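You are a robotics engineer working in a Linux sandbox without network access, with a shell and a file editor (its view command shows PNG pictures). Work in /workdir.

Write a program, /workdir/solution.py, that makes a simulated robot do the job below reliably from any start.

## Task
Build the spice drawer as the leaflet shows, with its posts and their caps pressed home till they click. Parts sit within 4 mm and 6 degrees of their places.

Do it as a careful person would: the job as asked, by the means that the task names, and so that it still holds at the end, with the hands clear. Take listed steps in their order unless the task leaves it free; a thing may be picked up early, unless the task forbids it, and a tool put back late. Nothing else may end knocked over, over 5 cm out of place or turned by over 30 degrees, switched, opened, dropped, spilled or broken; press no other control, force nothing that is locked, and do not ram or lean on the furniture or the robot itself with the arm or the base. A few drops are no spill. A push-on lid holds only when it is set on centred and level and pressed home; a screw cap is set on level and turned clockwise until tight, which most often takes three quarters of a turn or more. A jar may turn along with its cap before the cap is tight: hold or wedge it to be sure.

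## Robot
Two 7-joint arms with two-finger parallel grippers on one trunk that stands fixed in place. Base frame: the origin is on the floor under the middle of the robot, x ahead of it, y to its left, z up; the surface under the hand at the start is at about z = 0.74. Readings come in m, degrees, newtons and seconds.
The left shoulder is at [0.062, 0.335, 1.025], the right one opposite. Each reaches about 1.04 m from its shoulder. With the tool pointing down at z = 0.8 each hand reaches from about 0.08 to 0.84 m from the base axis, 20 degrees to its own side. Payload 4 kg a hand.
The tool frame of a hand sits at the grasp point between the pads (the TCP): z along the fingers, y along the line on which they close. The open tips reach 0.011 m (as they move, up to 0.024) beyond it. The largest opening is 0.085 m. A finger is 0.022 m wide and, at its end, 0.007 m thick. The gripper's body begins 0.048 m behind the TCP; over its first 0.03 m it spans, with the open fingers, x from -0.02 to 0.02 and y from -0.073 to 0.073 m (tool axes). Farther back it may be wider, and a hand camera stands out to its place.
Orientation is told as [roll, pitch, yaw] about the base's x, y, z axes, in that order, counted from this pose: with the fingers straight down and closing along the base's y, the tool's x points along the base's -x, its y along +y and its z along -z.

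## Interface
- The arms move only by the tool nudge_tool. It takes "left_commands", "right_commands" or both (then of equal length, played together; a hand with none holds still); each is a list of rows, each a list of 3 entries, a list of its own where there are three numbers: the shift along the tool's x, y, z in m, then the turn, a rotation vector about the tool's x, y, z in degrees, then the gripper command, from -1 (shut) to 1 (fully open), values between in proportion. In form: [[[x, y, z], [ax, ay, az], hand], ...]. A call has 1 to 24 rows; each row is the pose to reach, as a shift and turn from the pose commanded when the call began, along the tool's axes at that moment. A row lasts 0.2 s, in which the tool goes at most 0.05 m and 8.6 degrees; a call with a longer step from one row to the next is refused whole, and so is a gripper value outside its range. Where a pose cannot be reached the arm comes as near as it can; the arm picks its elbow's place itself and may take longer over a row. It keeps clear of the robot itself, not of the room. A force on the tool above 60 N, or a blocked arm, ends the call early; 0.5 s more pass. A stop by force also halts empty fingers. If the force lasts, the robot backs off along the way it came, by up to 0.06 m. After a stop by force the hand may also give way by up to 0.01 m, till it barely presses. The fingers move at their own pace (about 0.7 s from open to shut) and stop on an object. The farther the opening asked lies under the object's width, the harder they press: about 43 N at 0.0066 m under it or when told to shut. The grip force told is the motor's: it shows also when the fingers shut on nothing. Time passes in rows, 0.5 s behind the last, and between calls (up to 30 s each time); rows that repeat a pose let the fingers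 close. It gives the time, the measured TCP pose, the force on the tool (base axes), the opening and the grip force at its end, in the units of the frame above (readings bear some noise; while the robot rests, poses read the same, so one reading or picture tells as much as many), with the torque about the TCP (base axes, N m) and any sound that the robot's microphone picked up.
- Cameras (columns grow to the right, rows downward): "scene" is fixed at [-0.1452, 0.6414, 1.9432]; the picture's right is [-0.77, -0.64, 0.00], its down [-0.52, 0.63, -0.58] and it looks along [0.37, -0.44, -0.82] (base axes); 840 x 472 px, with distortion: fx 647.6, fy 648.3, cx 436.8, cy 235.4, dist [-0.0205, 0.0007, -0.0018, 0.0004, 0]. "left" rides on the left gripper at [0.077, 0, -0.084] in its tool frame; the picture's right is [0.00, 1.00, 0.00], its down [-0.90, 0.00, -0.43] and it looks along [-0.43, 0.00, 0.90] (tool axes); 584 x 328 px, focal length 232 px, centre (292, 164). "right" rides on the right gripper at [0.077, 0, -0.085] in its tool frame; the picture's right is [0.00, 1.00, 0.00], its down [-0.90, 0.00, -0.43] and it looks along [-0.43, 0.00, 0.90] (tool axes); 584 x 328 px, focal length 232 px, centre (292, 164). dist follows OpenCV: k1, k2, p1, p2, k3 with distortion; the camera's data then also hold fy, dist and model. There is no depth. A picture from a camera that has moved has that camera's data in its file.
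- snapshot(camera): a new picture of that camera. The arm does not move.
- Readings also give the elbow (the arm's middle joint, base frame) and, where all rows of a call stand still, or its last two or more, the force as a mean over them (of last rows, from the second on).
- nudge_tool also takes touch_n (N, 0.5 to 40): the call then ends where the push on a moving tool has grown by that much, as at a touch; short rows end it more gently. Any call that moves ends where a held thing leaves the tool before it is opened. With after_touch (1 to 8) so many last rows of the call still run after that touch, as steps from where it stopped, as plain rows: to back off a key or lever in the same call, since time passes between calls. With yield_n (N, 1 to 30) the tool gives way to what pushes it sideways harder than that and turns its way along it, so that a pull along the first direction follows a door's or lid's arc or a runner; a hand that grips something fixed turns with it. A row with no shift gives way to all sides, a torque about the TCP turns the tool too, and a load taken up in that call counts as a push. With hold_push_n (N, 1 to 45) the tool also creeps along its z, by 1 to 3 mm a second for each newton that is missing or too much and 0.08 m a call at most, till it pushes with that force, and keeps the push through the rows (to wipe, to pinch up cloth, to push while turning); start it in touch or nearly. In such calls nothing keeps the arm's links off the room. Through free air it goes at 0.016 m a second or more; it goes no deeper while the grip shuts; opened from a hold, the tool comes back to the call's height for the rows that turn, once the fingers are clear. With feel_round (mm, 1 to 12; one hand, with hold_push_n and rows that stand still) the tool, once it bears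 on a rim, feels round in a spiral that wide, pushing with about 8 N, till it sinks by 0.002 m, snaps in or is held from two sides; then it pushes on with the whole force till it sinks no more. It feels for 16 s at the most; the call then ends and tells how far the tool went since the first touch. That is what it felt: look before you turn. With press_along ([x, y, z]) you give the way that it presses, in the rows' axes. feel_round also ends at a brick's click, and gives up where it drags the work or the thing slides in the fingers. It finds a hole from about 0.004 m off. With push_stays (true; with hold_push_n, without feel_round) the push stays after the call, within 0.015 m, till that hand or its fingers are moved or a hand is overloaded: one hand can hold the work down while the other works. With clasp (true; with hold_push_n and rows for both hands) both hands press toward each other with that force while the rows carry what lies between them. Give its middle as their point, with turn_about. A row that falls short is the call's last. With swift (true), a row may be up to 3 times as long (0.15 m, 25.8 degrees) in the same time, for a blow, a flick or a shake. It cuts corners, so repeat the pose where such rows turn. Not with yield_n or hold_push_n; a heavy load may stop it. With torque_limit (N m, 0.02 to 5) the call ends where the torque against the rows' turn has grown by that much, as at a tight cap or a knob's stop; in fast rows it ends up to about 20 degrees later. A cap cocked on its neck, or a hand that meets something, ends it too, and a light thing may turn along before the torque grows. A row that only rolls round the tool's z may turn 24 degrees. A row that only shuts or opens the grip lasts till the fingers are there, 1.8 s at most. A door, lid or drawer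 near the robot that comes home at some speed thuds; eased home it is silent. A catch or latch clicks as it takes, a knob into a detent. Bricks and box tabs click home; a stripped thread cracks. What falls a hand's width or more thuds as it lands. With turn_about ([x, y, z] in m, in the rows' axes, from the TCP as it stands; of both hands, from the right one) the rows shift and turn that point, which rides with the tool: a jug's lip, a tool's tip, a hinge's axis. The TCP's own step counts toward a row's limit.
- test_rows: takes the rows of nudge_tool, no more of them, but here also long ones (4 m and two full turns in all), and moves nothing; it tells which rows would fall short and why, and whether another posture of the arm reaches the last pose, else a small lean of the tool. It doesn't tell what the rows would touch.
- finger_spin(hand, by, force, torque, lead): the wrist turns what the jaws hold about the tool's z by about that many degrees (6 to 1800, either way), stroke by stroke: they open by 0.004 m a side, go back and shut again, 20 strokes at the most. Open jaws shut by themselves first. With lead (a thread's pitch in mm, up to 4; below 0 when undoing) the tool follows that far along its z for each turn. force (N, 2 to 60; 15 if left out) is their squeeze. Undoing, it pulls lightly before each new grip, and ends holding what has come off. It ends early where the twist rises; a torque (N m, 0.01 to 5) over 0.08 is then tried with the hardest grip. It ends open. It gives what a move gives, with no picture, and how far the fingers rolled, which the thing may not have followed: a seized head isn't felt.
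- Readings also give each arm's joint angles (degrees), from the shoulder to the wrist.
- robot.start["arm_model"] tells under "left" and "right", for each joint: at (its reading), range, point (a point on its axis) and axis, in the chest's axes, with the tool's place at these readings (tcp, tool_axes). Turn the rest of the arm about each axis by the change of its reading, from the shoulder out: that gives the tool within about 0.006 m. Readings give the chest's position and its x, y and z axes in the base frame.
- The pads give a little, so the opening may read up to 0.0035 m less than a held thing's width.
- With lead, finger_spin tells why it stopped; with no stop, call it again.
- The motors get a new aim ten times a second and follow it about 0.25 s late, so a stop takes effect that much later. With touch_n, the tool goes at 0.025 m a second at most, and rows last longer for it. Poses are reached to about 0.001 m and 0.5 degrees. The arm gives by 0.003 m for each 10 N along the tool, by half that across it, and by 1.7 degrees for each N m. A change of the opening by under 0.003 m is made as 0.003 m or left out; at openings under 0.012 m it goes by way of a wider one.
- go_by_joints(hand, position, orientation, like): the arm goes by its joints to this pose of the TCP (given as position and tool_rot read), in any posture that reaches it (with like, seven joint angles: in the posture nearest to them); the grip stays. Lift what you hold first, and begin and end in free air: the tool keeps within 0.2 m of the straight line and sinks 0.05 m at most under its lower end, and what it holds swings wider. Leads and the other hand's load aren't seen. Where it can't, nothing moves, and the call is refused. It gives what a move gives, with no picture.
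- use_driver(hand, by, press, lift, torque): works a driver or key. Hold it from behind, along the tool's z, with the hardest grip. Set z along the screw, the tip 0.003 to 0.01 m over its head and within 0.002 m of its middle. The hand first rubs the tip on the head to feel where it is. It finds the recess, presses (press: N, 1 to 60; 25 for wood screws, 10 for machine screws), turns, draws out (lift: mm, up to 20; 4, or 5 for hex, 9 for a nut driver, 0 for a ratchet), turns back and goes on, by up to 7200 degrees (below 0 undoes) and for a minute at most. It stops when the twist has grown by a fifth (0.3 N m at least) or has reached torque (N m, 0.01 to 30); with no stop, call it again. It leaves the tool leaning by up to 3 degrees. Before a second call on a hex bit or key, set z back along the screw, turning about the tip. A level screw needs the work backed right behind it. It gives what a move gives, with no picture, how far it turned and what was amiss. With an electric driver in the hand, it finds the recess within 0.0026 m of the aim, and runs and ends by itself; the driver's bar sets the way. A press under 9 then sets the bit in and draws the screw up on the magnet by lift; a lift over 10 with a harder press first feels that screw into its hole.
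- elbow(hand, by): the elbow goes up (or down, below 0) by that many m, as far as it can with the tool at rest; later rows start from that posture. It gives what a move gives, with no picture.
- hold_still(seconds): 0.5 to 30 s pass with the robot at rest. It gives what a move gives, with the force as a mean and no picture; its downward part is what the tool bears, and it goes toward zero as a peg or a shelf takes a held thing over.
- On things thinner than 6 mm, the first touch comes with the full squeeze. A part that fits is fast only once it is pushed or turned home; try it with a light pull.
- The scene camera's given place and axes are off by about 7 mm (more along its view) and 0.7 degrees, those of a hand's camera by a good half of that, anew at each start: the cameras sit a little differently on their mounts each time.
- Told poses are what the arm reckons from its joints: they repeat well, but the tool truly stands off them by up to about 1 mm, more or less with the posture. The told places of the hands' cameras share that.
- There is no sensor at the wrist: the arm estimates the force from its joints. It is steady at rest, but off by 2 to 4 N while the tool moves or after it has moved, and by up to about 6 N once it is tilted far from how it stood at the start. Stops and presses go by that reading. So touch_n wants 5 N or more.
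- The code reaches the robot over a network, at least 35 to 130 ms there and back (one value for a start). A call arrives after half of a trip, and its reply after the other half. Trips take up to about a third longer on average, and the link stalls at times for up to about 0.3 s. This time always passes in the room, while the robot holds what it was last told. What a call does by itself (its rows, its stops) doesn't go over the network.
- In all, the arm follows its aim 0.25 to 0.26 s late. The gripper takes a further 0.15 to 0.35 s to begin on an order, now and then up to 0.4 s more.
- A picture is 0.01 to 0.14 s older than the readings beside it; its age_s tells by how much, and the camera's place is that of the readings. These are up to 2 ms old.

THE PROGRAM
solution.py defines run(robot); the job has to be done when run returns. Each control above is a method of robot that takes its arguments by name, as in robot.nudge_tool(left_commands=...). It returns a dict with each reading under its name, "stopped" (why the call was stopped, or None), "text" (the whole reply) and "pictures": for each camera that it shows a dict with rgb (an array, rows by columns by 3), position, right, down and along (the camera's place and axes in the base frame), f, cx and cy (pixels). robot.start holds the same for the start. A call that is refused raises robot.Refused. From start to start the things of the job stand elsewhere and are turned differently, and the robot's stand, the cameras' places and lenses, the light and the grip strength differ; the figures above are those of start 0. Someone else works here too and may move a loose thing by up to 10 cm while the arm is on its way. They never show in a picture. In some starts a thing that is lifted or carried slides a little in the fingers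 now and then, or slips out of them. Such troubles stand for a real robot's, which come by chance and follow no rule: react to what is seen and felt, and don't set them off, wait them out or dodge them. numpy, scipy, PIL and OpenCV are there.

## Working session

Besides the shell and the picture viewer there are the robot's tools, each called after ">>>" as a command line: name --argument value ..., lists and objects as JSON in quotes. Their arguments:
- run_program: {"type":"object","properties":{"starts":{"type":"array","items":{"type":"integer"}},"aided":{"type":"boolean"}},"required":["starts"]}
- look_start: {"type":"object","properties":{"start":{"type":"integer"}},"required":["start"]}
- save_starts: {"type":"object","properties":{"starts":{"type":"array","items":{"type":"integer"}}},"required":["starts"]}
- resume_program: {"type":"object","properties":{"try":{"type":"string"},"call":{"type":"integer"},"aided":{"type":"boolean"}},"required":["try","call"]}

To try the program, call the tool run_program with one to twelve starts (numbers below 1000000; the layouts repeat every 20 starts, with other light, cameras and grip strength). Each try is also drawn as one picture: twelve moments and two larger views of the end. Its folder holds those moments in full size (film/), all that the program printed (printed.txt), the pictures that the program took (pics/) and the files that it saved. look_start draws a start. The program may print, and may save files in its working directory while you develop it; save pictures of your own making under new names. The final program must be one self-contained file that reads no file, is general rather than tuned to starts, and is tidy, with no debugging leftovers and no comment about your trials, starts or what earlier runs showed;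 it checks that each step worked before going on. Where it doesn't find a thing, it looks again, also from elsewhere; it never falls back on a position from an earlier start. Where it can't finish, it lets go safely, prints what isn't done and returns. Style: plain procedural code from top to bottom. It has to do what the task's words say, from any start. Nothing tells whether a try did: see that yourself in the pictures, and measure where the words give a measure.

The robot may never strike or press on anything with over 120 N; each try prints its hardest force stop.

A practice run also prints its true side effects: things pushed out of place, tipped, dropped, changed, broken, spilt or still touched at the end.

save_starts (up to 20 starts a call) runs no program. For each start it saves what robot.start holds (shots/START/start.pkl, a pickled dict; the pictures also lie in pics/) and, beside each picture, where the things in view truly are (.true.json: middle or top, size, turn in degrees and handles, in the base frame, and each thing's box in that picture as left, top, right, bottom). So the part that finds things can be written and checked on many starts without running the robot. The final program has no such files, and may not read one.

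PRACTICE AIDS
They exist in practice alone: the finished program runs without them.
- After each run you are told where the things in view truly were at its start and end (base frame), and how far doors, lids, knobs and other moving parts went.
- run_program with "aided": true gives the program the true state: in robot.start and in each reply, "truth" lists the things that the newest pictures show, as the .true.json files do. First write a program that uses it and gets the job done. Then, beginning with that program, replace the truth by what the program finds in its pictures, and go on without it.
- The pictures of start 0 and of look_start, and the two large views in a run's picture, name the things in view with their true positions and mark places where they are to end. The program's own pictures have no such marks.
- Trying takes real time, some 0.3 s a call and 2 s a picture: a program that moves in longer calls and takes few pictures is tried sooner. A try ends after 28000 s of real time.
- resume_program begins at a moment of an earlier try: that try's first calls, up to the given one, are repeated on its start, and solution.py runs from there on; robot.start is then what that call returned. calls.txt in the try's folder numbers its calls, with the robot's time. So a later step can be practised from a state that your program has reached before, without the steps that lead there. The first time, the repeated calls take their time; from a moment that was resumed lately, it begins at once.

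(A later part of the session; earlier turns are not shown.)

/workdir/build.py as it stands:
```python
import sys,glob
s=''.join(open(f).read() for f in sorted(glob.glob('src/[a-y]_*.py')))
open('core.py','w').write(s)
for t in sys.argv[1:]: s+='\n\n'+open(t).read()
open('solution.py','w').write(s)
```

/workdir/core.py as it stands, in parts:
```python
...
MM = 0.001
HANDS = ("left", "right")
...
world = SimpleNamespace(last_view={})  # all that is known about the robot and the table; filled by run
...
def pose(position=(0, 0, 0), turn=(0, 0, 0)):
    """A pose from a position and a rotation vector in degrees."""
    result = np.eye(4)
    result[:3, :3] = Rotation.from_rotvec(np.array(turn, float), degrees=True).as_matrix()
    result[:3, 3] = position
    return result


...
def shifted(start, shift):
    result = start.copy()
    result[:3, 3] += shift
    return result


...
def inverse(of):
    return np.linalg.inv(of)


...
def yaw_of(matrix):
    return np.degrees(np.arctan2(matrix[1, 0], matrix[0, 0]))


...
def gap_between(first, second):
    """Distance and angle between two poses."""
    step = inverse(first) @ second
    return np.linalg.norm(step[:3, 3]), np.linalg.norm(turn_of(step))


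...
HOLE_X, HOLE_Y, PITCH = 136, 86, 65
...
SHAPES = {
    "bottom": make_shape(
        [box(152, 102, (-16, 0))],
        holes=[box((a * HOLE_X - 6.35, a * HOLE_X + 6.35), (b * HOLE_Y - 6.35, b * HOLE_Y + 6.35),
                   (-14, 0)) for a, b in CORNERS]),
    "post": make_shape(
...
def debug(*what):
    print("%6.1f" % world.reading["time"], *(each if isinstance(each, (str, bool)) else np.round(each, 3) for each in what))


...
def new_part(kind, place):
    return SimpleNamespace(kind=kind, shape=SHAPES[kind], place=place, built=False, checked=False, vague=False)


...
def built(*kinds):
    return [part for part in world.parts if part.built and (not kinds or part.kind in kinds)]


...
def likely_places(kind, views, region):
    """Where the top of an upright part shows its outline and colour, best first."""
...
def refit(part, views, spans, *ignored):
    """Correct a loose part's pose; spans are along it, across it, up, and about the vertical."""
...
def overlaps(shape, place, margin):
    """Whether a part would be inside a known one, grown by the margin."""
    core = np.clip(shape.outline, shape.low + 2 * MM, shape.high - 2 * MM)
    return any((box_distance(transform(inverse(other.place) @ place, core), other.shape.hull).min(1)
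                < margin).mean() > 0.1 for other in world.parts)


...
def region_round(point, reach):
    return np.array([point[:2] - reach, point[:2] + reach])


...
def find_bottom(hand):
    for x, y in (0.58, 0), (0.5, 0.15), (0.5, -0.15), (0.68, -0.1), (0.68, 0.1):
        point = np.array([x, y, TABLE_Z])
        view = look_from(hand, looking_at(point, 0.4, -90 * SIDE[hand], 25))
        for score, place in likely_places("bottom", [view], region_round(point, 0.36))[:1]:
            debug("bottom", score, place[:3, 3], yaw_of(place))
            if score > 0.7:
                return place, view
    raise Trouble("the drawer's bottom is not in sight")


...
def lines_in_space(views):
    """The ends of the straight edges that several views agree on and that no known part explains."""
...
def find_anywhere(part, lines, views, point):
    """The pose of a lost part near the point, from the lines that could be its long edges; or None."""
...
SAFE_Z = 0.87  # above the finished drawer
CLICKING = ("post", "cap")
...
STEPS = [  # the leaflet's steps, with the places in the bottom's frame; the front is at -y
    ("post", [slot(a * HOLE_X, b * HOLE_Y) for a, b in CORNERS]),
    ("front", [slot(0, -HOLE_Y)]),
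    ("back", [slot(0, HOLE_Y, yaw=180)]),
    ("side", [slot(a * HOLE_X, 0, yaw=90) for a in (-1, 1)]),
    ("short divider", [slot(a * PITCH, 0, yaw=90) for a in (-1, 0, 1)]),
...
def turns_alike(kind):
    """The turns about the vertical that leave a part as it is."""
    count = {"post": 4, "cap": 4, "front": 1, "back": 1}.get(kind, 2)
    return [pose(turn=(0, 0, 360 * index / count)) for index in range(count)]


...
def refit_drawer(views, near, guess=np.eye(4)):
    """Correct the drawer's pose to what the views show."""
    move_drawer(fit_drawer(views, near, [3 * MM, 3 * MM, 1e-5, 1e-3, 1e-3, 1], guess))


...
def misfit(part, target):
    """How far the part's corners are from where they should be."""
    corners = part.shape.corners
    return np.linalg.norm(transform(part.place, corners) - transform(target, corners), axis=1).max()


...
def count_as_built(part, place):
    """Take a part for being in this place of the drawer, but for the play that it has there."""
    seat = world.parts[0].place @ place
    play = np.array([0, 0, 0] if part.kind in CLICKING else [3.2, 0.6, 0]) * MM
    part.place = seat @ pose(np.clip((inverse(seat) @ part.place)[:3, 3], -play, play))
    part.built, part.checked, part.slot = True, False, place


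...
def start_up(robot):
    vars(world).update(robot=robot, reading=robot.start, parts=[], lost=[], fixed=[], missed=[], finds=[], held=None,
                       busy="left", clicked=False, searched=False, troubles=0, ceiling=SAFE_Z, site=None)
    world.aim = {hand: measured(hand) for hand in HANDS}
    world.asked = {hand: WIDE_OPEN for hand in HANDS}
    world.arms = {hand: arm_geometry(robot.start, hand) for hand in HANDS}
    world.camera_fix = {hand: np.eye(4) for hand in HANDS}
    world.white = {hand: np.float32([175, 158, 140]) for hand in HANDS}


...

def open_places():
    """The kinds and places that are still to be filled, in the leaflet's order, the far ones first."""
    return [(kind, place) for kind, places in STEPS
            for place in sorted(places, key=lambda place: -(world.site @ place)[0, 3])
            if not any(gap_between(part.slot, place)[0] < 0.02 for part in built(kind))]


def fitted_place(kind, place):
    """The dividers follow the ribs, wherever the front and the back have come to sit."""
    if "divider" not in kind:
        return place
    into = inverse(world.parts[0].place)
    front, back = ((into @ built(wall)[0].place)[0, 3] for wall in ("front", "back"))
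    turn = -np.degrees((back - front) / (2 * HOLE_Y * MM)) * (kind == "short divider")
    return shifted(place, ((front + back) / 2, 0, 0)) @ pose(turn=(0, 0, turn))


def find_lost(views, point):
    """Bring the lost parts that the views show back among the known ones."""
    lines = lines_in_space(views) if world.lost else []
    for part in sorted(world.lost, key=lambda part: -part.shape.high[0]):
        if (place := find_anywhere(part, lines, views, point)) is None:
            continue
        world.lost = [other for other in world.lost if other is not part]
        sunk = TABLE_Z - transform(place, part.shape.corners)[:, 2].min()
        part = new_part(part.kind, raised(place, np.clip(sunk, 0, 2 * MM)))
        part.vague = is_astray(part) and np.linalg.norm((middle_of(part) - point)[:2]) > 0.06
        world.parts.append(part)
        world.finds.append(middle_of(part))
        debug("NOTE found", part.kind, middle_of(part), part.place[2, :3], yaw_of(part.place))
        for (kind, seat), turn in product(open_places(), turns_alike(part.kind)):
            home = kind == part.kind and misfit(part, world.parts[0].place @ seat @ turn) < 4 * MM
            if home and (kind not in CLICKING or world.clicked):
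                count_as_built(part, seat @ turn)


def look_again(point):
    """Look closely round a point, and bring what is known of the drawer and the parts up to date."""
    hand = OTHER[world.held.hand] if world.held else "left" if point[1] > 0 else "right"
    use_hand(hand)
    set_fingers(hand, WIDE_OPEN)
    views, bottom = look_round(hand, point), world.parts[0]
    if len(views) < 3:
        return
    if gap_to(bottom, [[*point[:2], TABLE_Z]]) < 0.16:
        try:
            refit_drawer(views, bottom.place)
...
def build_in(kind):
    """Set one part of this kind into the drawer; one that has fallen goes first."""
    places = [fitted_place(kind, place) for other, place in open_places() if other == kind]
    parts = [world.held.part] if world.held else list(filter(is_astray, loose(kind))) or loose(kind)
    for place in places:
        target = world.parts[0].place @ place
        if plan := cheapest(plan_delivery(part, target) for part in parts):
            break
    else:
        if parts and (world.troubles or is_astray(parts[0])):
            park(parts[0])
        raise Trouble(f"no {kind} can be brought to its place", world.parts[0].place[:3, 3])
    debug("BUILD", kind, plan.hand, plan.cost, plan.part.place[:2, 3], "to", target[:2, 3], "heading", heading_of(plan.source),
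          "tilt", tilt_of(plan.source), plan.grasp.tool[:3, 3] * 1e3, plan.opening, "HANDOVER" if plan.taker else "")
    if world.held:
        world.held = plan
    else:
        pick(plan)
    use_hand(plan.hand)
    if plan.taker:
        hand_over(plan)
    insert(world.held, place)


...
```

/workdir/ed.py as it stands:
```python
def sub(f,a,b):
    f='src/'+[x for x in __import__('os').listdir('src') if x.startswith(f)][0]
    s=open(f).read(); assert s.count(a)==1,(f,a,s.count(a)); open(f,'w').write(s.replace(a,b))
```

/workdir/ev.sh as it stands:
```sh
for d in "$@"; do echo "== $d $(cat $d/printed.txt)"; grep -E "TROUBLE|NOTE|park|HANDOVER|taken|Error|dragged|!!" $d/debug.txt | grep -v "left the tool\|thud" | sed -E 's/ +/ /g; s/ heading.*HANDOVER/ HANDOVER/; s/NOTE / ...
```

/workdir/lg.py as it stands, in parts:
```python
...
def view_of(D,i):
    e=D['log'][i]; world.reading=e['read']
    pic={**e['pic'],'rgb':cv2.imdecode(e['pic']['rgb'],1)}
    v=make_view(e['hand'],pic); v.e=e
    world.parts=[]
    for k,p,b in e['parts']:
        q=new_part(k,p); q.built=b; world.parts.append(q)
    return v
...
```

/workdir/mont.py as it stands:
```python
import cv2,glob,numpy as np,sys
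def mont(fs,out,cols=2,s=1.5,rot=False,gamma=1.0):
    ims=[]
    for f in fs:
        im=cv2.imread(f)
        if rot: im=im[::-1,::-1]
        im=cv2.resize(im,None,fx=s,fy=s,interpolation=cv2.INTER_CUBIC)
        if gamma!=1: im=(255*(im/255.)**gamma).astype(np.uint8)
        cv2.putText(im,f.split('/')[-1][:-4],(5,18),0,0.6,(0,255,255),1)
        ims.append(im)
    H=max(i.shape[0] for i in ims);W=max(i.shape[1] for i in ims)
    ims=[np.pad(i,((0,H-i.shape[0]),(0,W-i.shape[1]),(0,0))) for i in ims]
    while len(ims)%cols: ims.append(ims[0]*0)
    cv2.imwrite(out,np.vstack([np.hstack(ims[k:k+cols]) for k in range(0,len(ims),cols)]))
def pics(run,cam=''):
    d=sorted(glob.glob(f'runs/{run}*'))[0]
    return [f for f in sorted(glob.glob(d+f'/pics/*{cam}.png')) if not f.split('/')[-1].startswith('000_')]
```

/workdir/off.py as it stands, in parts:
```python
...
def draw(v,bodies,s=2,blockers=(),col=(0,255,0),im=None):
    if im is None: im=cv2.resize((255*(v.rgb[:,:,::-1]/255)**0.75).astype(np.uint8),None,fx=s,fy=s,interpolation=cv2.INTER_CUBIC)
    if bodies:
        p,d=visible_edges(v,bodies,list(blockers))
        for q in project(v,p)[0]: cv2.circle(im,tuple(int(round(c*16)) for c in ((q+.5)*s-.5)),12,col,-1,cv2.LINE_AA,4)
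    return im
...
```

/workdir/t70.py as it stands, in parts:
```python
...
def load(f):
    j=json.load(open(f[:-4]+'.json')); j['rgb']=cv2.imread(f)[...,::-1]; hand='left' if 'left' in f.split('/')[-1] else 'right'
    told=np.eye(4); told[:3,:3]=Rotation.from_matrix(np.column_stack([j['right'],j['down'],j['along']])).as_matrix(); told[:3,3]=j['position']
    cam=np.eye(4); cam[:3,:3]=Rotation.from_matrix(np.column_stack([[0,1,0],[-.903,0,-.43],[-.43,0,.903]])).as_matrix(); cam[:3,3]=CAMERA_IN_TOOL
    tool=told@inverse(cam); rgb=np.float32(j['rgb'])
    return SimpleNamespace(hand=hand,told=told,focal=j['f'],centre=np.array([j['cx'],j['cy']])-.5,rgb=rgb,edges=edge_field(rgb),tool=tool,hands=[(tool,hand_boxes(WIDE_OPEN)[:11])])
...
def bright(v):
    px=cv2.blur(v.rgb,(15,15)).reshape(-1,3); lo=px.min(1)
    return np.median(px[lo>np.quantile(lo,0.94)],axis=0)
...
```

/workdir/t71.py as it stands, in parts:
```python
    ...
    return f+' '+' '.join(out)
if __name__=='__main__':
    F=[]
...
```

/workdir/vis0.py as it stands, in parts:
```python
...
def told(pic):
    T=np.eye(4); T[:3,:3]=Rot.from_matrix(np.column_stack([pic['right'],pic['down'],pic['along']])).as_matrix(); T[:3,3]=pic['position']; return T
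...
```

View /workdir/runs/034_start300/pics/064_left.png

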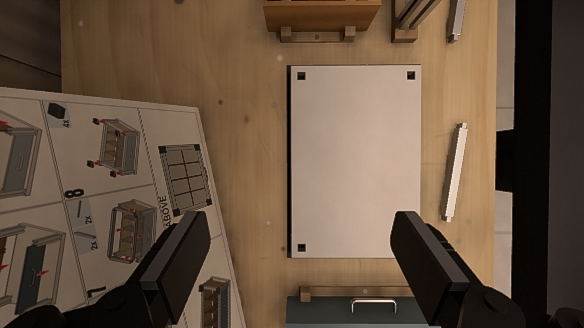

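```bash
cd /workdir && cat > t75.py <<'E'
from t70 import *
from off import draw
np.set_printoptions(precision=3,suppress=True)
for f in ['runs/034_start300/pics/064_left.png','runs/036_start314/pics/008_right.png','runs/034_start306/pics/007_right.png','runs/022_start207/pics/009_right.png']:
    v=load(f); world.white={v.hand:bright(v)}
    for s,p in likely_places('bottom',[v],region_round(np.array([.58,0,.74]),0.36))[:2]:
        o=[]
        for sp in ([6,6,12,4],[8,8,20,4],[10,10,30,4]):
            r=refit(new_part('bottom',p),[v],np.array(sp)*MM); o.append('%.2f %s'%(r.share,(r.place-p)[:3,3]*1e3))
        print(f,'%.2f'%s,o)
        if '300' in f and s>.7: cv2.imwrite('o.png',draw(v,[(SHAPES['bottom'],p)],2,())[...,::-1])
E
python3 t75.py
```

```text
runs/034_start300/pics/064_left.png 0.75 ['0.51 [ 3.285 -3.097 12.927]', '0.45 [ 3.369  6.578 13.924]', '0.45 [ 3.488  7.004 14.82 ]']
runs/034_start300/pics/064_left.png 0.67 ['0.28 [-3.538 -0.44   0.057]', '0.28 [-3.538 -0.44   0.057]', '0.45 [-10.51    7.012  14.823]']
runs/036_start314/pics/008_right.png 0.82 ['1.00 [-4.153 -1.576 14.426]', '1.00 [-4.154 -1.587 15.245]', '1.00 [-4.15  -1.573 14.609]']
runs/036_start314/pics/008_right.png 0.69 ['0.24 [-0.999  0.209 -0.107]', '0.24 [-0.999  0.209 -0.107]', '0.24 [-0.999  0.209 -0.107]']
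runs/034_start306/pics/007_right.png 0.95 ['0.99 [  3.741   6.848 -10.775]', '0.99 [  3.792   6.909 -11.017]', '0.99 [  3.793   6.909 -11.017]']
runs/034_start306/pics/007_right.png 0.78 ['0.36 [-2.544  1.445  0.315]', '0.36 [-2.544  1.445  0.315]', '0.36 [-2.544  1.445  0.315]']
runs/022_start207/pics/009_right.png 0.99 ['0.84 [0.77  0.533 1.091]', '0.84 [0.77  0.533 1.091]', '0.84 [0.77  0.533 1.091]']
runs/022_start207/pics/009_right.png 0.75 ['0.45 [-6.699 -0.356 -0.058]', '0.45 [-6.738 -0.35  -0.07 ]', '0.45 [-6.76  -0.347 -0.073]']
```

View /workdir/o.png

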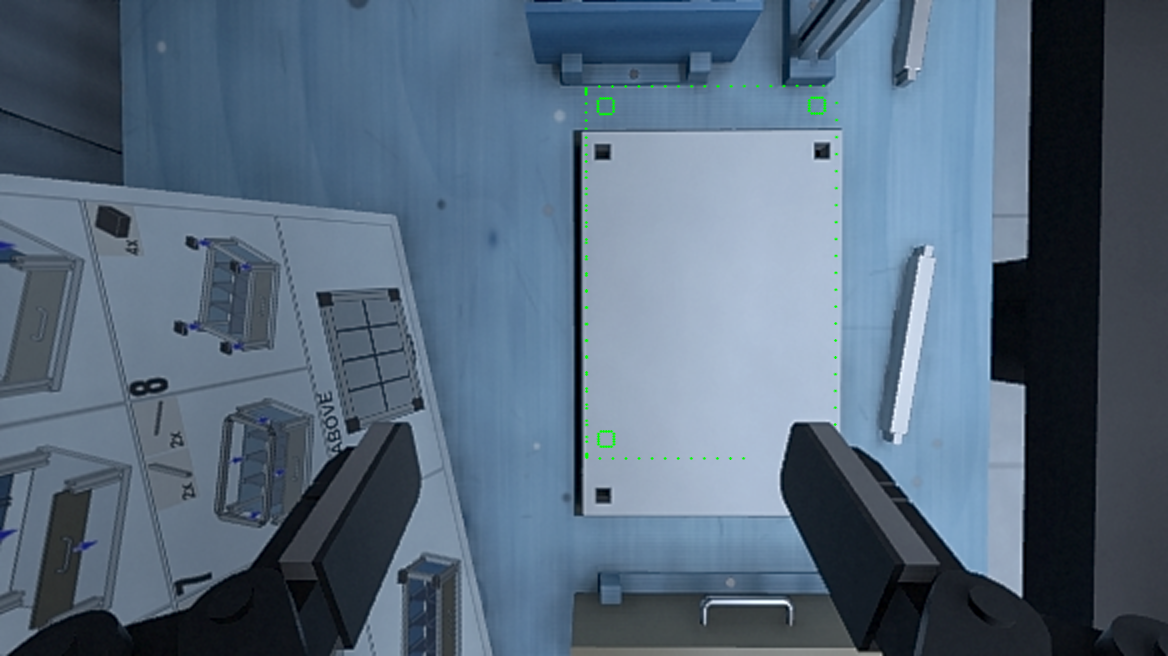

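```bash
cd /workdir && python3 - <<'E'
from ed import sub
sub('d_f','''        for score, place in likely_places("bottom", [view], region_round(point, 0.36))[:1]:
            debug("bottom", score, place[:3, 3], yaw_of(place))
            if score > 0.7:
                return place, view
''','''        pixels = cv2.blur(view.rgb, (15, 15)).reshape(-1, 3)
        world.white[hand] = np.median(pixels[pixels.min(1) >= np.quantile(pixels.min(1), 0.94)], axis=0)
        for _, place in likely_places("bottom", [view], region_round(point, 0.36))[:2]:
            share = refit(new_part("bottom", place), [view], np.array([8, 8, 18, 4]) * MM).share
            debug("bottom", share, place[:3, 3], yaw_of(place))
            if share > 0.65 - 0.04 * world.troubles:
                return place, view
''')
sub('g_','''    world.white = {hand: np.float32([175, 158, 140]) for hand in HANDS}
''','')
sub('g_','''troubles=0, ceiling=SAFE_Z, site=None)''','''troubles=0, ceiling=SAFE_Z, site=None, white={})''')
E
cat > t76.py <<'E'
# shares of empty and filled seats in look_again views of debug runs
from lg import *
from multiprocessing import Pool
import core
cv2.setNumThreads(1)
def groups(D):
    L=D['log']; out=[]; i=0
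    # runs of >=5 views by one hand with the same part list and no held part, after the survey
    while i<len(L):
        j=i
        while j+1<len(L) and L[j+1]['hand']==L[i]['hand'] and len(L[j+1]['parts'])==len(L[i]['parts']) and all(np.allclose(a[1],b[1]) for a,b in zip(L[j+1]['parts'],L[i]['parts'])): j+=1
        if j-i>=4 and L[i]['parts']: out.append((i,j))
        i=j+1
    return out
def one(d):
    try: D=load(d)
    except Exception as e: return ''
    res=[]
    for i,j in groups(D):
        V=[view_of(D,k) for k in range(i,j+1)][-7:]
        if not world.parts or not built(): continue
        b=world.parts[0].place; world.site=b; world.held=None
        c=np.mean([v.told[:2,3] for v in V],axis=0)
        if np.linalg.norm(c-b[:2,3])>0.2: continue
        try: refit_drawer(V,b)
        except Trouble: continue
        b=world.parts[0].place
        for p in built()[1:]: p.slot=inverse(b)@p.place
        op=open_places()
        if not op: continue
        kinds=[op[0][0]]
        for kind,seat in op:
            if kind in kinds:
                for turn in turns_alike(kind)[:1]:
                    r=refit(new_part(kind,b@seat),V,np.array([4,1,4,1])*MM); m=inverse(b@seat)@r.place
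                    res.append('empty %s %.2f %d %s %s t=%.0f'%(kind.replace(' ','_'),r.share,r.count,np.round(m[:3,3]*1e3,1),d,V[0].e['read']['time']))
        for p in built()[-2:]:
            if p.kind=='bottom': continue
            r=refit(p,V,np.array([4,1,4,1])*MM); m=inverse(p.place)@r.place
            res.append('full %s %.2f %d %s %s t=%.0f'%(p.kind.replace(' ','_'),r.share,r.count,np.round(m[:3,3]*1e3,1),d,V[0].e['read']['time']))
    return '\n'.join(res)
if __name__=='__main__':
    core.debug=lambda *a:None
    ds=[d for d in sorted(glob.glob('runs/03[1-9]_start*')) if glob.glob(d+'/log_00.pkl')]
    with Pool(2) as p:
        for r in p.imap(one,ds):
            if r: print(r,flush=True)
E
python3 build.py dbg.py >/dev/null; timeout 550 python3 t76.py > a.txt 2>&1; wc -l a.txt; python3 - <<'E'
import collections,numpy as np
D=collections.defaultdict(list)
for l in open('/workdir/a.txt'):
    w=l.split()
    if w[0] in('empty','full'): D[w[1],w[0]].append(float(w[2]))
for k in sorted(D): print(k,len(D[k]),np.round(np.quantile(D[k],[0,.05,.5,.95,1]),2))
E
```

```text
249 a.txt
('back', 'empty') 27 [0.03 0.03 0.06 0.08 0.08]
('back', 'full') 26 [0.61 0.66 0.76 0.8  0.81]
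('cap', 'empty') 20 [0.   0.   0.3  0.9  0.98]
('cap', 'full') 7 [0.   0.   0.78 0.89 0.9 ]
('front', 'full') 51 [0.47 0.63 0.71 0.76 0.76]
('post', 'empty') 17 [0.05 0.06 0.09 0.14 0.16]
('post', 'full') 43 [0.64 0.67 0.74 0.78 0.79]
('short_divider', 'full') 6 [0.83 0.83 0.84 0.87 0.87]
('side', 'empty') 52 [0.08 0.12 0.22 0.28 0.3 ]
```

```bash
cd /workdir && grep -E "^(empty|full) cap" a.txt; grep -E "^full front" a.txt | sort -k3 -n | head -3
```

```text
empty cap 0.23 364 [-0.5 -0.7 -0.6] runs/032_start118 t=2008
empty cap 0.38 142 [-4.3 -1.9 -3.8] runs/032_start118 t=2008
full cap 0.87 255 [0.2 0.3 0.8] runs/032_start118 t=2008
empty cap 0.98 54 [0.7 0.5 1.1] runs/036_start320 t=1523
empty cap 0.34 114 [-2.   4.  -3.7] runs/036_start320 t=1523
empty cap 0.29 144 [1.4 0.3 0.2] runs/036_start320 t=1523
full cap 0.84 377 [-0.1 -0.   1.1] runs/036_start320 t=1523
empty cap 0.87 394 [0.7 0.2 1. ] runs/036_start320 t=1564
empty cap 0.30 322 [ 4.4 -1.9 -3.5] runs/036_start320 t=1564
empty cap 0.00 0 [0. 0. 0.] runs/036_start320 t=1564
full cap 0.00 0 [0. 0. 0.] runs/036_start320 t=1564
empty cap 0.87 346 [-0.   0.1  0.5] runs/036_start320 t=1616
empty cap 0.29 350 [ 3.9 -2.3 -5. ] runs/036_start320 t=1616
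empty cap 0.00 0 [-0. -0.  0.] runs/036_start320 t=1616
full cap 0.00 0 [0. 0. 0.] runs/036_start320 t=1616
empty cap 0.86 270 [ 0.4 -0.2  0.8] runs/036_start320 t=1693
empty cap 0.47 32 [ 0.3 -0.2  0.2] runs/036_start320 t=1693
empty cap 0.23 328 [ 0.8 -0.4  0. ] runs/036_start320 t=1693
full cap 0.78 59 [ 0.4 -0.1  1. ] runs/036_start320 t=1693
empty cap 0.87 346 [-0.1  0.1  0.7] runs/037_start320 t=1539
empty cap 0.00 0 [0. 0. 0.] runs/037_start320 t=1539
empty cap 0.25 335 [ 4.4 -2.  -4.4] runs/037_start320 t=1539
full cap 0.00 0 [0. 0. 0.] runs/037_start320 t=1539
empty cap 0.90 293 [ 0.3 -0.3  1. ] runs/037_start320 t=1619
empty cap 0.30 119 [-3.4 -1.2 -4.4] runs/037_start320 t=1619
empty cap 0.27 103 [ 0.1 -1.3 -0.8] runs/037_start320 t=1619
full cap 0.90 388 [0.7 0.4 1.1] runs/037_start320 t=1619
full front 0.47 809 [-0.2  0.1  1.4] runs/032_start118 t=2008
full front 0.60 1629 [-0.   0.4  0.8] runs/039_start349 t=699
full front 0.62 1655 [0.1 0.6 0.9] runs/036_start312 t=693
```

```bash
cd /workdir && python3 - <<'E'
from ed import sub
sub('g_','''def open_places():
    """The kinds and places that are still to be filled, in the leaflet's order, the far ones first."""
    return [(kind, place) for kind, places in STEPS
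            for place in sorted(places, key=lambda place: -(world.site @ place)[0, 3])
            if not any(gap_between(part.slot, place)[0] < 0.02 for part in built(kind))]


def fitted_place(kind, place):
    """The dividers follow the ribs, wherever the front and the back have come to sit."""
    if "divider" not in kind:
        return place
    into = inverse(world.parts[0].place)
    front, back = ((into @ built(wall)[0].place)[0, 3] for wall in ("front", "back"))
    turn = -np.degrees((back - front) / (2 * HOLE_Y * MM)) * (kind == "short divider")
    return shifted(place, ((front + back) / 2, 0, 0)) @ pose(turn=(0, 0, turn))


def find_lost(views, point):
    """Bring the lost parts that the views show back among the known ones."""
    lines = lines_in_space(views) if world.lost else []
    for part in sorted(world.lost, key=lambda part: -part.shape.high[0]):
        if (place := find_anywhere(part, lines, views, point)) is None:
            continue
''','''def fitted_place(kind, place):
    """The dividers follow the ribs, wherever the front and the back have come to sit."""
    if "divider" not in kind or len(built("front", "back")) < 2:
        return place
    into = inverse(world.parts[0].place)
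    front, back = ((into @ built(wall)[0].place)[0, 3] for wall in ("front", "back"))
    turn = -np.degrees((back - front) / (2 * HOLE_Y * MM)) * (kind == "short divider")
    return shifted(place, ((front + back) / 2, 0, 0)) @ pose(turn=(0, 0, turn))


def open_places():
    """The kinds and places that are still to be filled, in the leaflet's order, the far ones first."""
    return [(kind, fitted_place(kind, place)) for kind, places in STEPS
            for place in sorted(places, key=lambda place: -(world.site @ place)[0, 3])
            if not any(gap_between(part.slot, place)[0] < 0.02 for part in built(kind))]


def seats_for(kind):
    return [place for other, place in open_places() if other == kind]


def find_in_seat(kind, views):
    """The pose of a part of this kind that has dropped right into one of its places; or None."""
    for seat in seats_for(kind):
        result = refit(new_part(kind, world.parts[0].place @ seat), views, np.array([4, 1, 4, 1]) * MM)
        debug("  seat", kind, result.share, result.count)
        if result.share > 0.55 and result.count > 120:
            return result.place
    return None


def find_lost(views, point):
    """Bring the lost parts that the views show back among the known ones."""
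    lines = lines_in_space(views) if world.lost else []
    for part in sorted(world.lost, key=lambda part: -part.shape.high[0]):
        place = find_in_seat(part.kind, views)
        if place is None and (place := find_anywhere(part, lines, views, point)) is None:
            continue
''')
sub('g_','''        for (kind, seat), turn in product(open_places(), turns_alike(part.kind)):
            home = kind == part.kind and misfit(part, world.parts[0].place @ seat @ turn) < 4 * MM
            if home and (kind not in CLICKING or world.clicked):
                count_as_built(part, seat @ turn)
''','''        for seat, turn in product(seats_for(part.kind), turns_alike(part.kind)):
            home = misfit(part, world.parts[0].place @ seat @ turn) < 4.5 * MM
            if home and (part.kind not in CLICKING or world.clicked):
                count_as_built(part, seat @ turn)
''')
sub('g_','''    places = [fitted_place(kind, place) for other, place in open_places() if other == kind]
''','')
sub('g_','''    for place in places:
        target =''','''    for place in seats_for(kind):
        target =''')
sub('d_f','''core), other.shape.hull).min(1)''','''core), other.shape.boxes).min(1)''')
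E
cat > t77.py <<'E'
# shares of empty seats in the views before each insertion, of filled ones after
from lg import *
from multiprocessing import Pool
import core
cv2.setNumThreads(1)
def one(d):
    D=load(d); L=D['log']; res=[]
    for i in range(1,len(L)-1):
        h=L[i]['held']
        if h and not L[i-1]['held'] and L[i+1]['held'] and L[i]['hand']!=L[i+1]['hand']:
            V=[view_of(D,i),view_of(D,i+1)]
            b=world.parts[0].place; world.site=b; world.held=None
            for p in built()[1:]: p.slot=inverse(b)@p.place
            for seat in seats_for(h[0]):
                r=refit(new_part(h[0],b@seat),V,np.array([4,1,4,1])*MM)
                if r.count>60: res.append('empty %s %.2f %d %s t=%.0f'%(h[0].replace(' ','_'),r.share,r.count,d,V[0].e['read']['time']))
    return '\n'.join(res)
if __name__=='__main__':
    core.debug=lambda *a:None
    ds=[d for d in sorted(glob.glob('runs/03[69]_start*')) if glob.glob(d+'/log_00.pkl')]
    with Pool(2) as p:
        for r in p.imap(one,ds):
            if r: print(r,flush=True)
E
python3 build.py dbg.py >/dev/null; timeout 550 python3 t77.py > a.txt 2>&1; wc -l a.txt; python3 - <<'E'
import collections,numpy as np
D=collections.defaultdict(list)
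for l in open('/workdir/a.txt'):
    w=l.split()
    if w[0] in('empty','full'): D[w[1],w[0]].append(float(w[2]))
for k in sorted(D): print(k,len(D[k]),np.round(np.quantile(D[k],[0,.05,.5,.95,1]),2))
E
```

```text
611 a.txt
('back', 'empty') 20 [0.04 0.04 0.09 0.22 0.23]
('cap', 'empty') 102 [0.13 0.2  0.29 0.42 0.46]
('front', 'empty') 22 [0.03 0.05 0.1  0.29 0.3 ]
('long_divider', 'empty') 22 [0.14 0.15 0.29 0.45 0.46]
('long_rail', 'empty') 49 [0.22 0.28 0.38 0.53 0.64]
('post', 'empty') 177 [0.03 0.07 0.13 0.23 0.39]
('short_divider', 'empty') 144 [0.01 0.03 0.18 0.48 0.66]
('short_rail', 'empty') 50 [0.28 0.33 0.38 0.48 0.58]
('side', 'empty') 25 [0.16 0.22 0.32 0.5  0.57]
```

```bash
cd /workdir && sed -e 's/if not op: continue/if op: continue/; s/kinds=\[op\[0\]\[0\]\]/kinds=[]/; s/built()\[-2:\]/built()[5:]/; s/03\[1-9\]_start/03[69]_start/' t76.py > t78.py && timeout 550 python3 t78.py > a.txt 2>&1; wc -l a.txt; python3 - <<'E'
import collections,numpy as np
D=collections.defaultdict(list)
for l in open('/workdir/a.txt'):
    w=l.split()
    if w[0] in('empty','full'): D[w[1],w[0]].append(float(w[2]))
for k in sorted(D): print(k,len(D[k]),np.round(np.quantile(D[k],[0,.05,.5,.95,1]),2))
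E
```

```text
384 a.txt
('back', 'full') 24 [0.5  0.53 0.65 0.71 0.71]
('cap', 'full') 96 [0.52 0.73 0.87 0.93 0.95]
('front', 'full') 22 [0.39 0.4  0.48 0.56 0.59]
('long_divider', 'full') 24 [0.65 0.67 0.79 0.84 0.84]
('long_rail', 'full') 48 [0.68 0.72 0.81 0.91 0.91]
('post', 'full') 2 [0.65 0.66 0.74 0.81 0.82]
('short_divider', 'full') 72 [0.62 0.71 0.84 0.89 0.91]
('short_rail', 'full') 48 [0.69 0.73 0.82 0.89 0.91]
('side', 'full') 48 [0.65 0.76 0.87 0.99 1.  ]
```

```bash
cd /workdir && cat fc.py; tail -5 f0.txt f1.txt h0.txt h1.txt 2>/dev/null | cut -c1-200; ls -la f?.txt g?.txt h?.txt
```

```text
# finder cases: (name, run, first, last, kind, point, extra known, truth centre, truth tilt)
from lg import *
from off import KIND
import core
def truth_of(D,a,b,kind,c):
    T=[t for e in D['log'][a:b] for t in e['truth'] or [] if KIND.get(t['name'],t['name'])==kind]
    return min(T,key=lambda t:np.linalg.norm(np.array(t['centre'])-c),default=None)
def old_cases():
    from dr import drops
    rows={(t,n):(k,r) for f in('fa.pkl','fb.pkl') for t,n,k,e,r in pickle.load(open(f,'rb')) if t=='P'}
    C=[]
    for name,D,n in drops():
        if name[-1]=='0': known=[]
        k,r=rows['P',name]; c=middle_of(new_part(k,r.place)); t=truth_of(D,n['first'],n['last'],k,c)
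        ok=t is not None and np.linalg.norm(c-t['centre'])<0.03
        C.append((name,'runs/018_start'+name[:2],n['first'],n['last'],k,n['at'][:3,3],list(known),np.array(t['centre']) if ok else c,t['tilt'] if ok else None)); known.append((k,r.place))
    D=load('runs/020_start69')
    for a in (0,14,21,28,35,42):
        t=truth_of(D,a,a+7,'short divider',np.array([.7,-.19,.75]))
        C.append(('69.%d'%a,'runs/020_start69',a,a+7,'short divider',np.array(t['centre']),[],np.array(t['centre']),t['tilt']))
    return C
if __name__=='__main__':
    if sys.argv[1]=='make': pickle.dump(old_cases(),open('fcases.pkl','wb')); sys.exit()
    C=pickle.load(open('fcases.pkl','rb')); half=int(sys.argv[1]); last=None; Q=[]
    core.debug=lambda *w: Q.append(w[2]) if 'candidate' in w[0] else None
    world.troubles=0; world.finds=[]; world.held=None
    for i,(name,run,a,b,kind,point,known,c,tilt) in enumerate(C):
        if (i%2!=half if not sys.argv[2:] else not any(name.startswith(s) for s in sys.argv[2:])): continue
        if run!=last: D=load(run); last=run
        V=[view_of(D,j) for j in range(a,b)]
        world.parts+=[new_part(*k) for k in known]; Q.clear(); t=time.time()
        U=V; p=find_anywhere(new_part(kind,pose(point)),lines_in_space(U),U,point)
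        if p is None: print(name,kind,'NONE',np.round(Q,2),flush=True); continue
        q=new_part(kind,p); e=np.linalg.norm(middle_of(q)-c)*1e3; ti=np.degrees(np.arccos(np.clip(p[2,2],-1,1)))
        bad=e>4 or tilt is not None and abs(ti-tilt)>4 and kind!='post'
        q1=max(Q); world.parts.append(q); Q.clear(); U=V; gh=find_anywhere(new_part(kind,pose(point)),lines_in_space(U),U,point)
        print('%-6s %-13s err %5.1f tilt %3.0f/%s q %.2f neg %.2f %.0fs'%(name,kind,e,ti,tilt,q1,max(Q,default=0),time.time()-t),"BAD" if bad else "","" if gh is None else ("GHOST",middle_of(new_part(kind,gh)),gh[2,:3],c),flush=True)
-rw-r--r-- 1 agent agent 1344 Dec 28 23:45 f0.txt
-rw-r--r-- 1 agent agent 1341 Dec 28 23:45 f1.txt
-rw-r--r-- 1 agent agent  425 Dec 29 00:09 fq.txt
-rw-r--r-- 1 agent agent 1341 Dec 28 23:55 g0.txt
-rw-r--r-- 1 agent agent 1338 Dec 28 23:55 g1.txt
-rw-r--r-- 1 agent agent 1526 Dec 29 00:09 h0.txt
-rw-r--r-- 1 agent agent 1356 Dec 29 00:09 h1.txt
```

```bash
cd /workdir && sed -i 's/result.share > 0.55 and result.count > 120/result.share > 0.6 and result.count > 120/' src/g_main.py && python3 build.py dbg.py >/dev/null && (python3 fc.py 0 > i0.txt 2>&1 &) ; ls runs/041_start366 runs/041_start366/film; grep -h -E "site|pull" runs/039_start3{45,46,58}/debug.txt | cut -c1-150 | head -50
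```

```text
runs/041_start366:
calls.txt
film
film.png
pics
printed.txt
solution.py

runs/041_start366/film:
00_0s.png
01_50s.png
02_91s.png
03_146s.png
04_263s.png
05_363s.png
06_569s.png
07_744s.png
08_917s.png
09_1133s.png
10_1325s.png
11_1574s.png
 162.8 site [-0.04  0.    0.  ] -178.058
 264.0   pull [-5.1 -2.4  0.1] [-0.08 -0.2  -0.54] [1.7 0.2 0.9] [ 0.23 -0.22 -0.09]
 265.4   pull [-12.1  -2.9  -0.1] [-0.27 -0.11 -0.73] [ 2.6 -1.3  1. ] [ 0.53 -0.19 -0.24]
 266.8   pull [-19.8  -2.8   0.1] [-0.26 -0.21 -0.83] [ 3.5 -0.3  1.5] [ 0.22  0.13 -0.3 ]
 268.1   pull [-29.3  -1.   -1.6] [-0.54 -0.02 -0.85] [ 0.9 -0.9 -3.9] [ 0.03 -0.19 -0.04]
 269.5   pull [-35.9  -1.   -0.3] [-0.63 -0.13 -1.1 ] [ 1.9 -1.5 -3.6] [ 0.17 -0.05 -0.06]
 270.8   pull [-43.1  -1.   -0.5] [-0.54 -0.12 -1.35] [ 1.3 -0.6 -2.3] [ 0.1  -0.1  -0.23]
 437.2   pull [-4.  -0.8  0. ] [-0.03 -0.4   0.8 ] [2.7 1.5 1.4] [ 0.   -0.14 -0.53]
 438.4   pull [-9.9 -0.1 -0.2] [-0.11 -0.29  3.46] [2.7 1.8 0.8] [-0.07 -0.26 -0.67]
 439.5   pull [-16.    0.   -0.1] [-0.1  -0.2   5.76] [3.4 1.9 1.6] [-0.02 -0.24 -0.66]
 158.3 site [-0.04  0.    0.  ] -103.157
 268.5   pull [-5.9  1.6  0.2] [-0.02 -0.1   0.6 ] [ 4.7  0.5 -1.3] [-0.04  0.08  0.45]
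 269.9   pull [-12.7   1.6  -0.1] [-0.04 -0.2   0.7 ] [ 4.7 -1.  -3.4] [ 0.28 -0.15  0.3 ]
 271.3   pull [-20.6   1.1   0.2] [ 0.03 -0.31  0.73] [ 4.  -1.3 -1.7] [ 0.3  -0.09  0.45]
 272.7   pull [-27.7   1.3   0.2] [ 0.03 -0.31  0.73] [ 3.1  0.7 -1.4] [-0.11 -0.15  0.31]
 274.1   pull [-35.7   1.    0. ] [ 0.03 -0.31  0.73] [ 2.8  1.3 -1.3] [-0.09 -0.16  0.15]
 275.6   pull [-42.7   1.3   0.2] [ 0.03 -0.31  0.83] [ 3.6  1.4 -1.3] [-0.12 -0.05  0.17]
 150.7 site [-0.01  0.    0.  ] -89.961
 323.1   pull [-4.5 -1.9  0.1] [ 0.09 -0.4  -0.67] [ 4.4 -1.9 -0.3] [-0.04  0.01 -0.29]
 324.5   pull [-11.7  -2.9   0. ] [ 0.19 -0.4  -0.95] [ 4.4 -1.3 -0.8] [-0.16  0.13 -0.34]
 501.3   pull [ 6.5 -0.4 -0.2] [-0.07  0.21  0.99] [-3.1 -2.5  0.4] [-0.19  0.04  0.28]
 502.7   pull [13.7 -0.8 -0.2] [-0.09  0.11  2.29] [-2.4 -1.2  0. ] [-0.18 -0.12  0.29]
 504.1   pull [19.8 -0.4 -0.8] [0.01 0.1  3.5 ] [-2.9 -0.7  0.4] [-0.15  0.06  0.3 ]
 505.4   pull [26.  -0.1 -0.7] [0.03 0.3  4.5 ] [-4.7 -1.6  0.8] [-0.08  0.05  0.41]
 506.8   pull [32.5 -0.2 -0.8] [0.14 0.39 5.61] [-4.4  0.1  0.9] [-0.31  0.14  0.52]
 508.2   pull [39.  -0.2 -0.7] [0.14 0.49 6.61] [-5.5  0.4  0.5] [-0.25  0.09  0.33]
 509.6   pull [46.1 -0.4 -0.8] [0.13 0.39 7.71] [-3.8  0.6  0.1] [-0.38  0.23  0.44]
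```

```bash
cd /workdir && sh ev.sh runs/039_start345 runs/039_start358 | cut -c1-190; grep -c "  pull" runs/0[23]*/debug.txt | grep -v ":0"; ls runs/041_start366/pics | wc -l
```

```text
== runs/039_start345 DONE 21
 853.3 TROUBLE Trouble( the side has slipped out [ 0.69 -0.27 0.85]
 906.6 found side [ 0.7 -0.27 0.78] [ 0. -0.01 1. ] 0.398
== runs/039_start358 DONE 21
 150.7 park short rail left 7.063 [0.82 0.07] [0.48 0.12] 90.0
 432.8 TROUBLE Trouble( the drawer is not where it was [ 0.68 -0. 0.76]
runs/026_start105/debug.txt:13
runs/026_start106/debug.txt:6
runs/026_start111/debug.txt:5
runs/028_start118/debug.txt:2
runs/028_start125/debug.txt:10
runs/036_start318/debug.txt:8
runs/036_start320/debug.txt:6
runs/037_start320/debug.txt:5
runs/039_start345/debug.txt:9
runs/039_start346/debug.txt:6
runs/039_start358/debug.txt:9
runs/039_start359/debug.txt:2
604
```

View /workdir/runs/041_start366/film/05_363s.png

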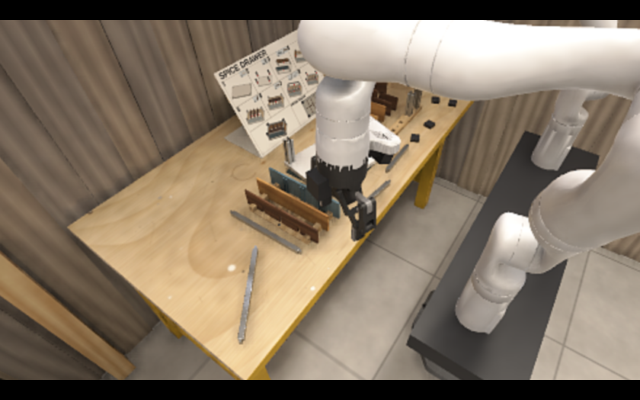

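```bash
cd /workdir && awk '$1>340 && $1<440' runs/039_start345/debug.txt | cut -c1-170 | grep -E "BUILD|drawer|press|sunk|placed" | tail -42; echo; awk '$1>380 && $1<500' runs/039_start358/debug.txt | cut -c1-170 | tail -32
```

```text
 356.5   drawer left 0.757 337 [ 0.05 -0.03 -0.  ] [ 0.    0.   -0.05]
 356.5   drawer right 0.777 382 [0.78 0.2  0.64] [-0.   -0.01  0.02]
 361.7   drawer left 0.692 169 [-0.04 -0.03  0.  ] [-0.  0.  0.]
 361.7   drawer right 0.761 380 [0.78 0.3  0.61] [ 0.01 -0.01  0.01]
 364.6   sunk 4.909 [ 0.1 -0.8 -1.1] [-0.05  0.3   0.33]
 365.6   sunk 4.809 [-2.  -0.1  4.2] [-0.05  0.44  0.32]
 373.4   drawer left 0.712 170 [ 0.2   0.15 -0.  ] [ 0.    0.   -0.05]
 373.4   drawer right 0.739 380 [0.78 0.14 0.59] [ 0.   -0.01  0.04]
 376.0   sunk 4.158 [-1.2  0.3  6. ] [-0.11  0.63  0.22]
 377.0   sunk 4.158 [-2.8  0.9 10.4] [-0.07  0.76  0.22]
 385.0   drawer left 0.635 170 [ 0.17 -0.1  -0.  ] [0. 0. 0.]
 385.0   drawer right 0.751 381 [0.59 0.46 0.55] [ 0.01 -0.    0.06]
 387.6   sunk -0.867 [ 1.3 -2.7 -1.5] [0.15 0.33 0.14]
 388.4   press [ 0.  -0.1 -2.5] [ 0.6 -2.1 -1. ] False
 389.1   press [ 0.   0.  -3.9] [ 1.  -1.5  1.4] False
 389.9   press [ 0.  0. -4.] [ 0.  -1.3  4.5] False
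 390.7   press [ 0.  0. -4.] [-1.1 -0.8  7.5] False
 391.4   press [ 0.1 -0.1 -4.1] [-1.9 -0.6  9.9] False
 392.2   press [ 0.3 -0.1 -4.2] [-3.1 -0.2 13. ] False
 392.9   press [ 1.3  0.1 -4.6] [-1.9  0.1 14.9] False
 393.7   press [ 1.2  0.  -6.1] [-3.7  0.9 16.6] True
 397.9   drawer left 0.701 482 [ 0.8  -0.14  0.  ] [-0.   0.  -0.3]
 397.9   drawer right 0.7 627 [0.52 0.34 0.47] [ 0.01 -0.    0.09]
 397.9   placed post 0.627 421 [ 0.05 -0.12 -0.1 ] [-0.   -0.   -0.11]
 428.4   drawer right 0.674 466 [ 0.99 -0.22  0.  ] [0.   0.   0.07]

 399.5   watch 1.937 [ 0.7 -0.1  0.9]
 408.4   drawer left 0.892 222 [ 0.46 -1.79  0.  ] [-0.    0.   -0.09]
 408.4   drawer right 0.896 249 [0.04 2.37 0.54] [ 0.03 -0.04  0.06]
 408.4   hold 0.785 93 [-0.5   0.04  0.43] [-0.01  0.01 -0.03]
 408.4   hold 0.767 236 [ 0.17  0.4  -0.14] [ 0.06 -0.19 -0.01]
 413.8   drawer left 0.913 23 [ 0.1   0.91 -0.  ] [-0.    0.    0.11]
 413.8   drawer right 0.917 242 [-0.1   1.46  0.55] [ 0.03 -0.04 -0.04]
 413.8   hold 0.868 159 [ 0.18 -0.04 -0.86] [ 0.04  0.2  -0.02]
 413.8   hold 0.838 303 [ 0.23 -0.61  0.28] [ 0.04 -0.13  0.01]
 415.1   line
 416.5   sunk 0.081 [-2.6  1.1 -2. ] [ 0.05 -0.26 -0.23]
 417.3   press [ 0.   0.3 -2.5] [-2.3  1.  -2.2] False
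 418.1   press [ 0.2  0.4 -4.2] [-2.   0.8 -1.7] False
 418.8   press [ 0.   0.3 -4.4] [-2.7  1.1  2.5] False
 419.6   press [-2.1  0.1 -4.8] [-9.   3.8  4.5] False
 420.4   press [-1.6 -0.2 -4.9] [-11.4   4.1   9.2] False
 421.2   press [-1.  -0.4 -5. ] [-13.    4.9  12.2] False
 422.0   press [ 0.1 -0.2 -5.3] [-12.9   4.2  14.9] False
 422.8   press [ 1.3 -0.5 -5.7] [-12.6   4.3  16.2] False
 423.6   press [ 1.3 -0.5 -5.8] [-11.9   4.   18.2] False
 424.3   press [ 1.2 -0.5 -5.9] [-11.7   3.9  20. ] False
 425.1   press [ 1.4 -0.4 -6.1] [-10.3   3.3  21.7] False
 425.9   press [ 1.2 -0.5 -6.2] [-10.3   3.8  24.1] False
 426.7   press [ 1.4 -0.3 -6.4] [-9.7  3.1 25.7] False
 427.5   press [ 1.2 -0.4 -6.6] [-8.6  3.3 27.8] False
 428.3   press [ 2.  -1.8 -7.1] [-8.   1.2 30.1] True
 432.8   drawer left 0.144 403 [ 1.01 -1.34  0.  ] [-0.    0.   -0.21]
 432.8 TROUBLE Trouble( the drawer is not where it was [ 0.68 -0.    0.76]
 478.4   drawer right 0.143 3289 [0.16 0.28 0.  ] [ 0.   -0.    0.15]
 478.4   drawer right 0.428 3756 [-31.25  13.26   0.  ] [ 0.   -0.   -7.24]
 478.4   confirm cap 0.633 270 76.5 [0.13 0.07 0.  ]
 492.1   drawer right 0.517 607 [ 1.21 -0.37  0.  ] [0.   0.   0.36]
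```

```bash
cd /workdir && python3 - <<'E'
from lg import *
from mont import mont
D=load('runs/039_start346')
ii=[i for i,e in enumerate(D['log']) if 280<e['read']['time']<330]
ims=[cv2.imdecode(D['log'][i]['pic']['rgb'],1)[...,::-1] for i in ii[:6]]
cv2.imwrite('o.png',np.vstack([np.hstack(ims[:2]),np.hstack(ims[2:4]),np.hstack(ims[4:6])]))
E
cat i0.txt
```

```text
(no output)
```

View /workdir/o.png

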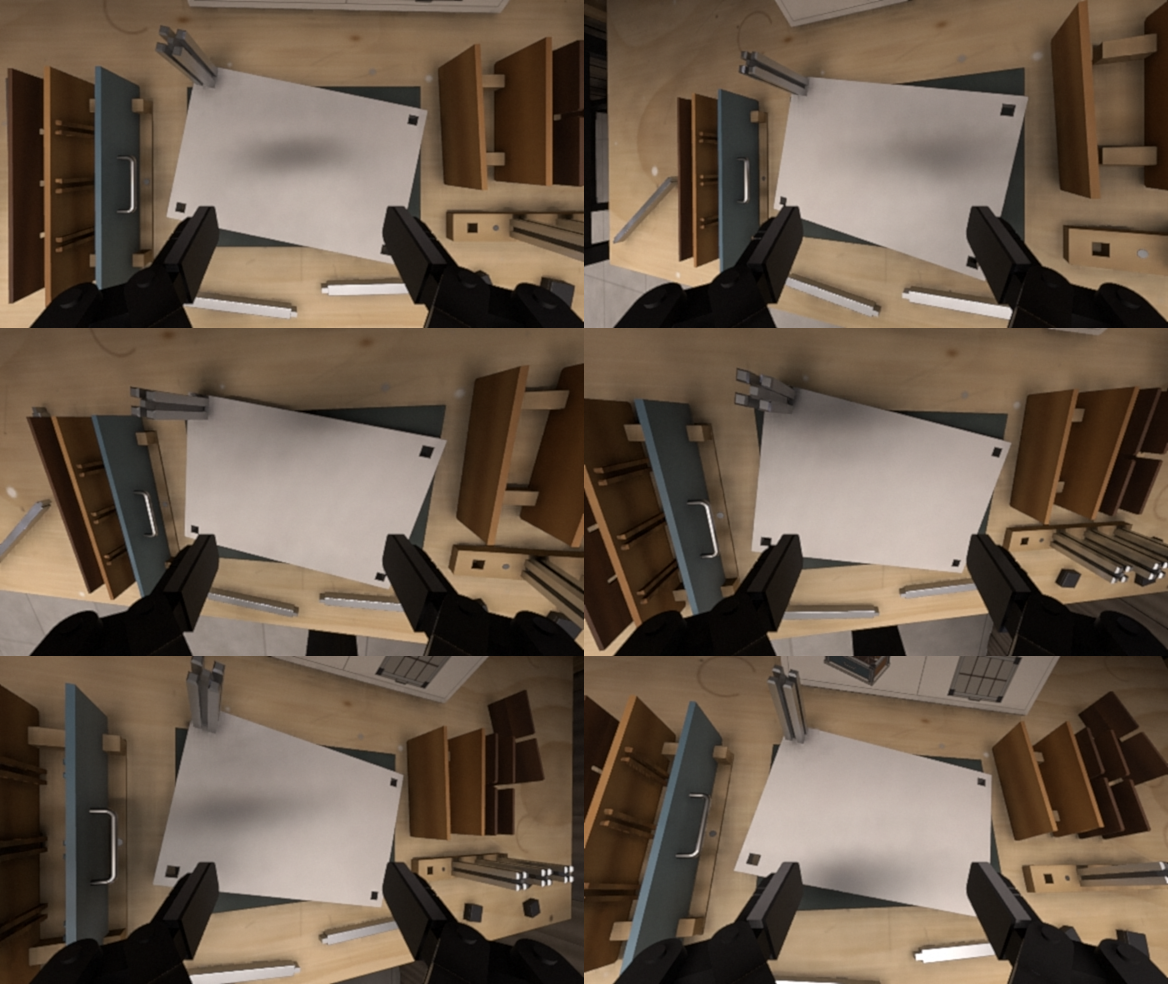

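```bash
cd /workdir && python3 - <<'E'
from lg import *
rows=[]
for s in (345,346,358):
    D=load('runs/039_start%d'%s)
    ims=[cv2.imdecode(D['log'][i]['pic']['rgb'],1)[...,::-1] for i in (1,17)]
    rows.append(np.hstack(ims))
    for t in D['log'][0]['truth']:
        if 'bottom' in t['name'] or 'mat' in t['name']: print(s,t)
cv2.imwrite('o.png',np.vstack(rows))
E
cat i0.txt
```

```text
345 {'name': 'drawer bottom', 'centre': [0.659, 0.016, 0.751], 'size': [0.304, 0.204, 0.016], 'yaw': 2.0, 'tilt': 0, 'foot_top_z': [0.743, 0.759]}
346 {'name': 'drawer bottom', 'centre': [0.679, 0.061, 0.751], 'size': [0.304, 0.204, 0.016], 'yaw': 77.0, 'tilt': 0, 'foot_top_z': [0.743, 0.759]}
358 {'name': 'drawer bottom', 'centre': [0.685, 0.0, 0.751], 'size': [0.304, 0.204, 0.016], 'yaw': -90.0, 'tilt': 0, 'foot_top_z': [0.743, 0.759]}
```

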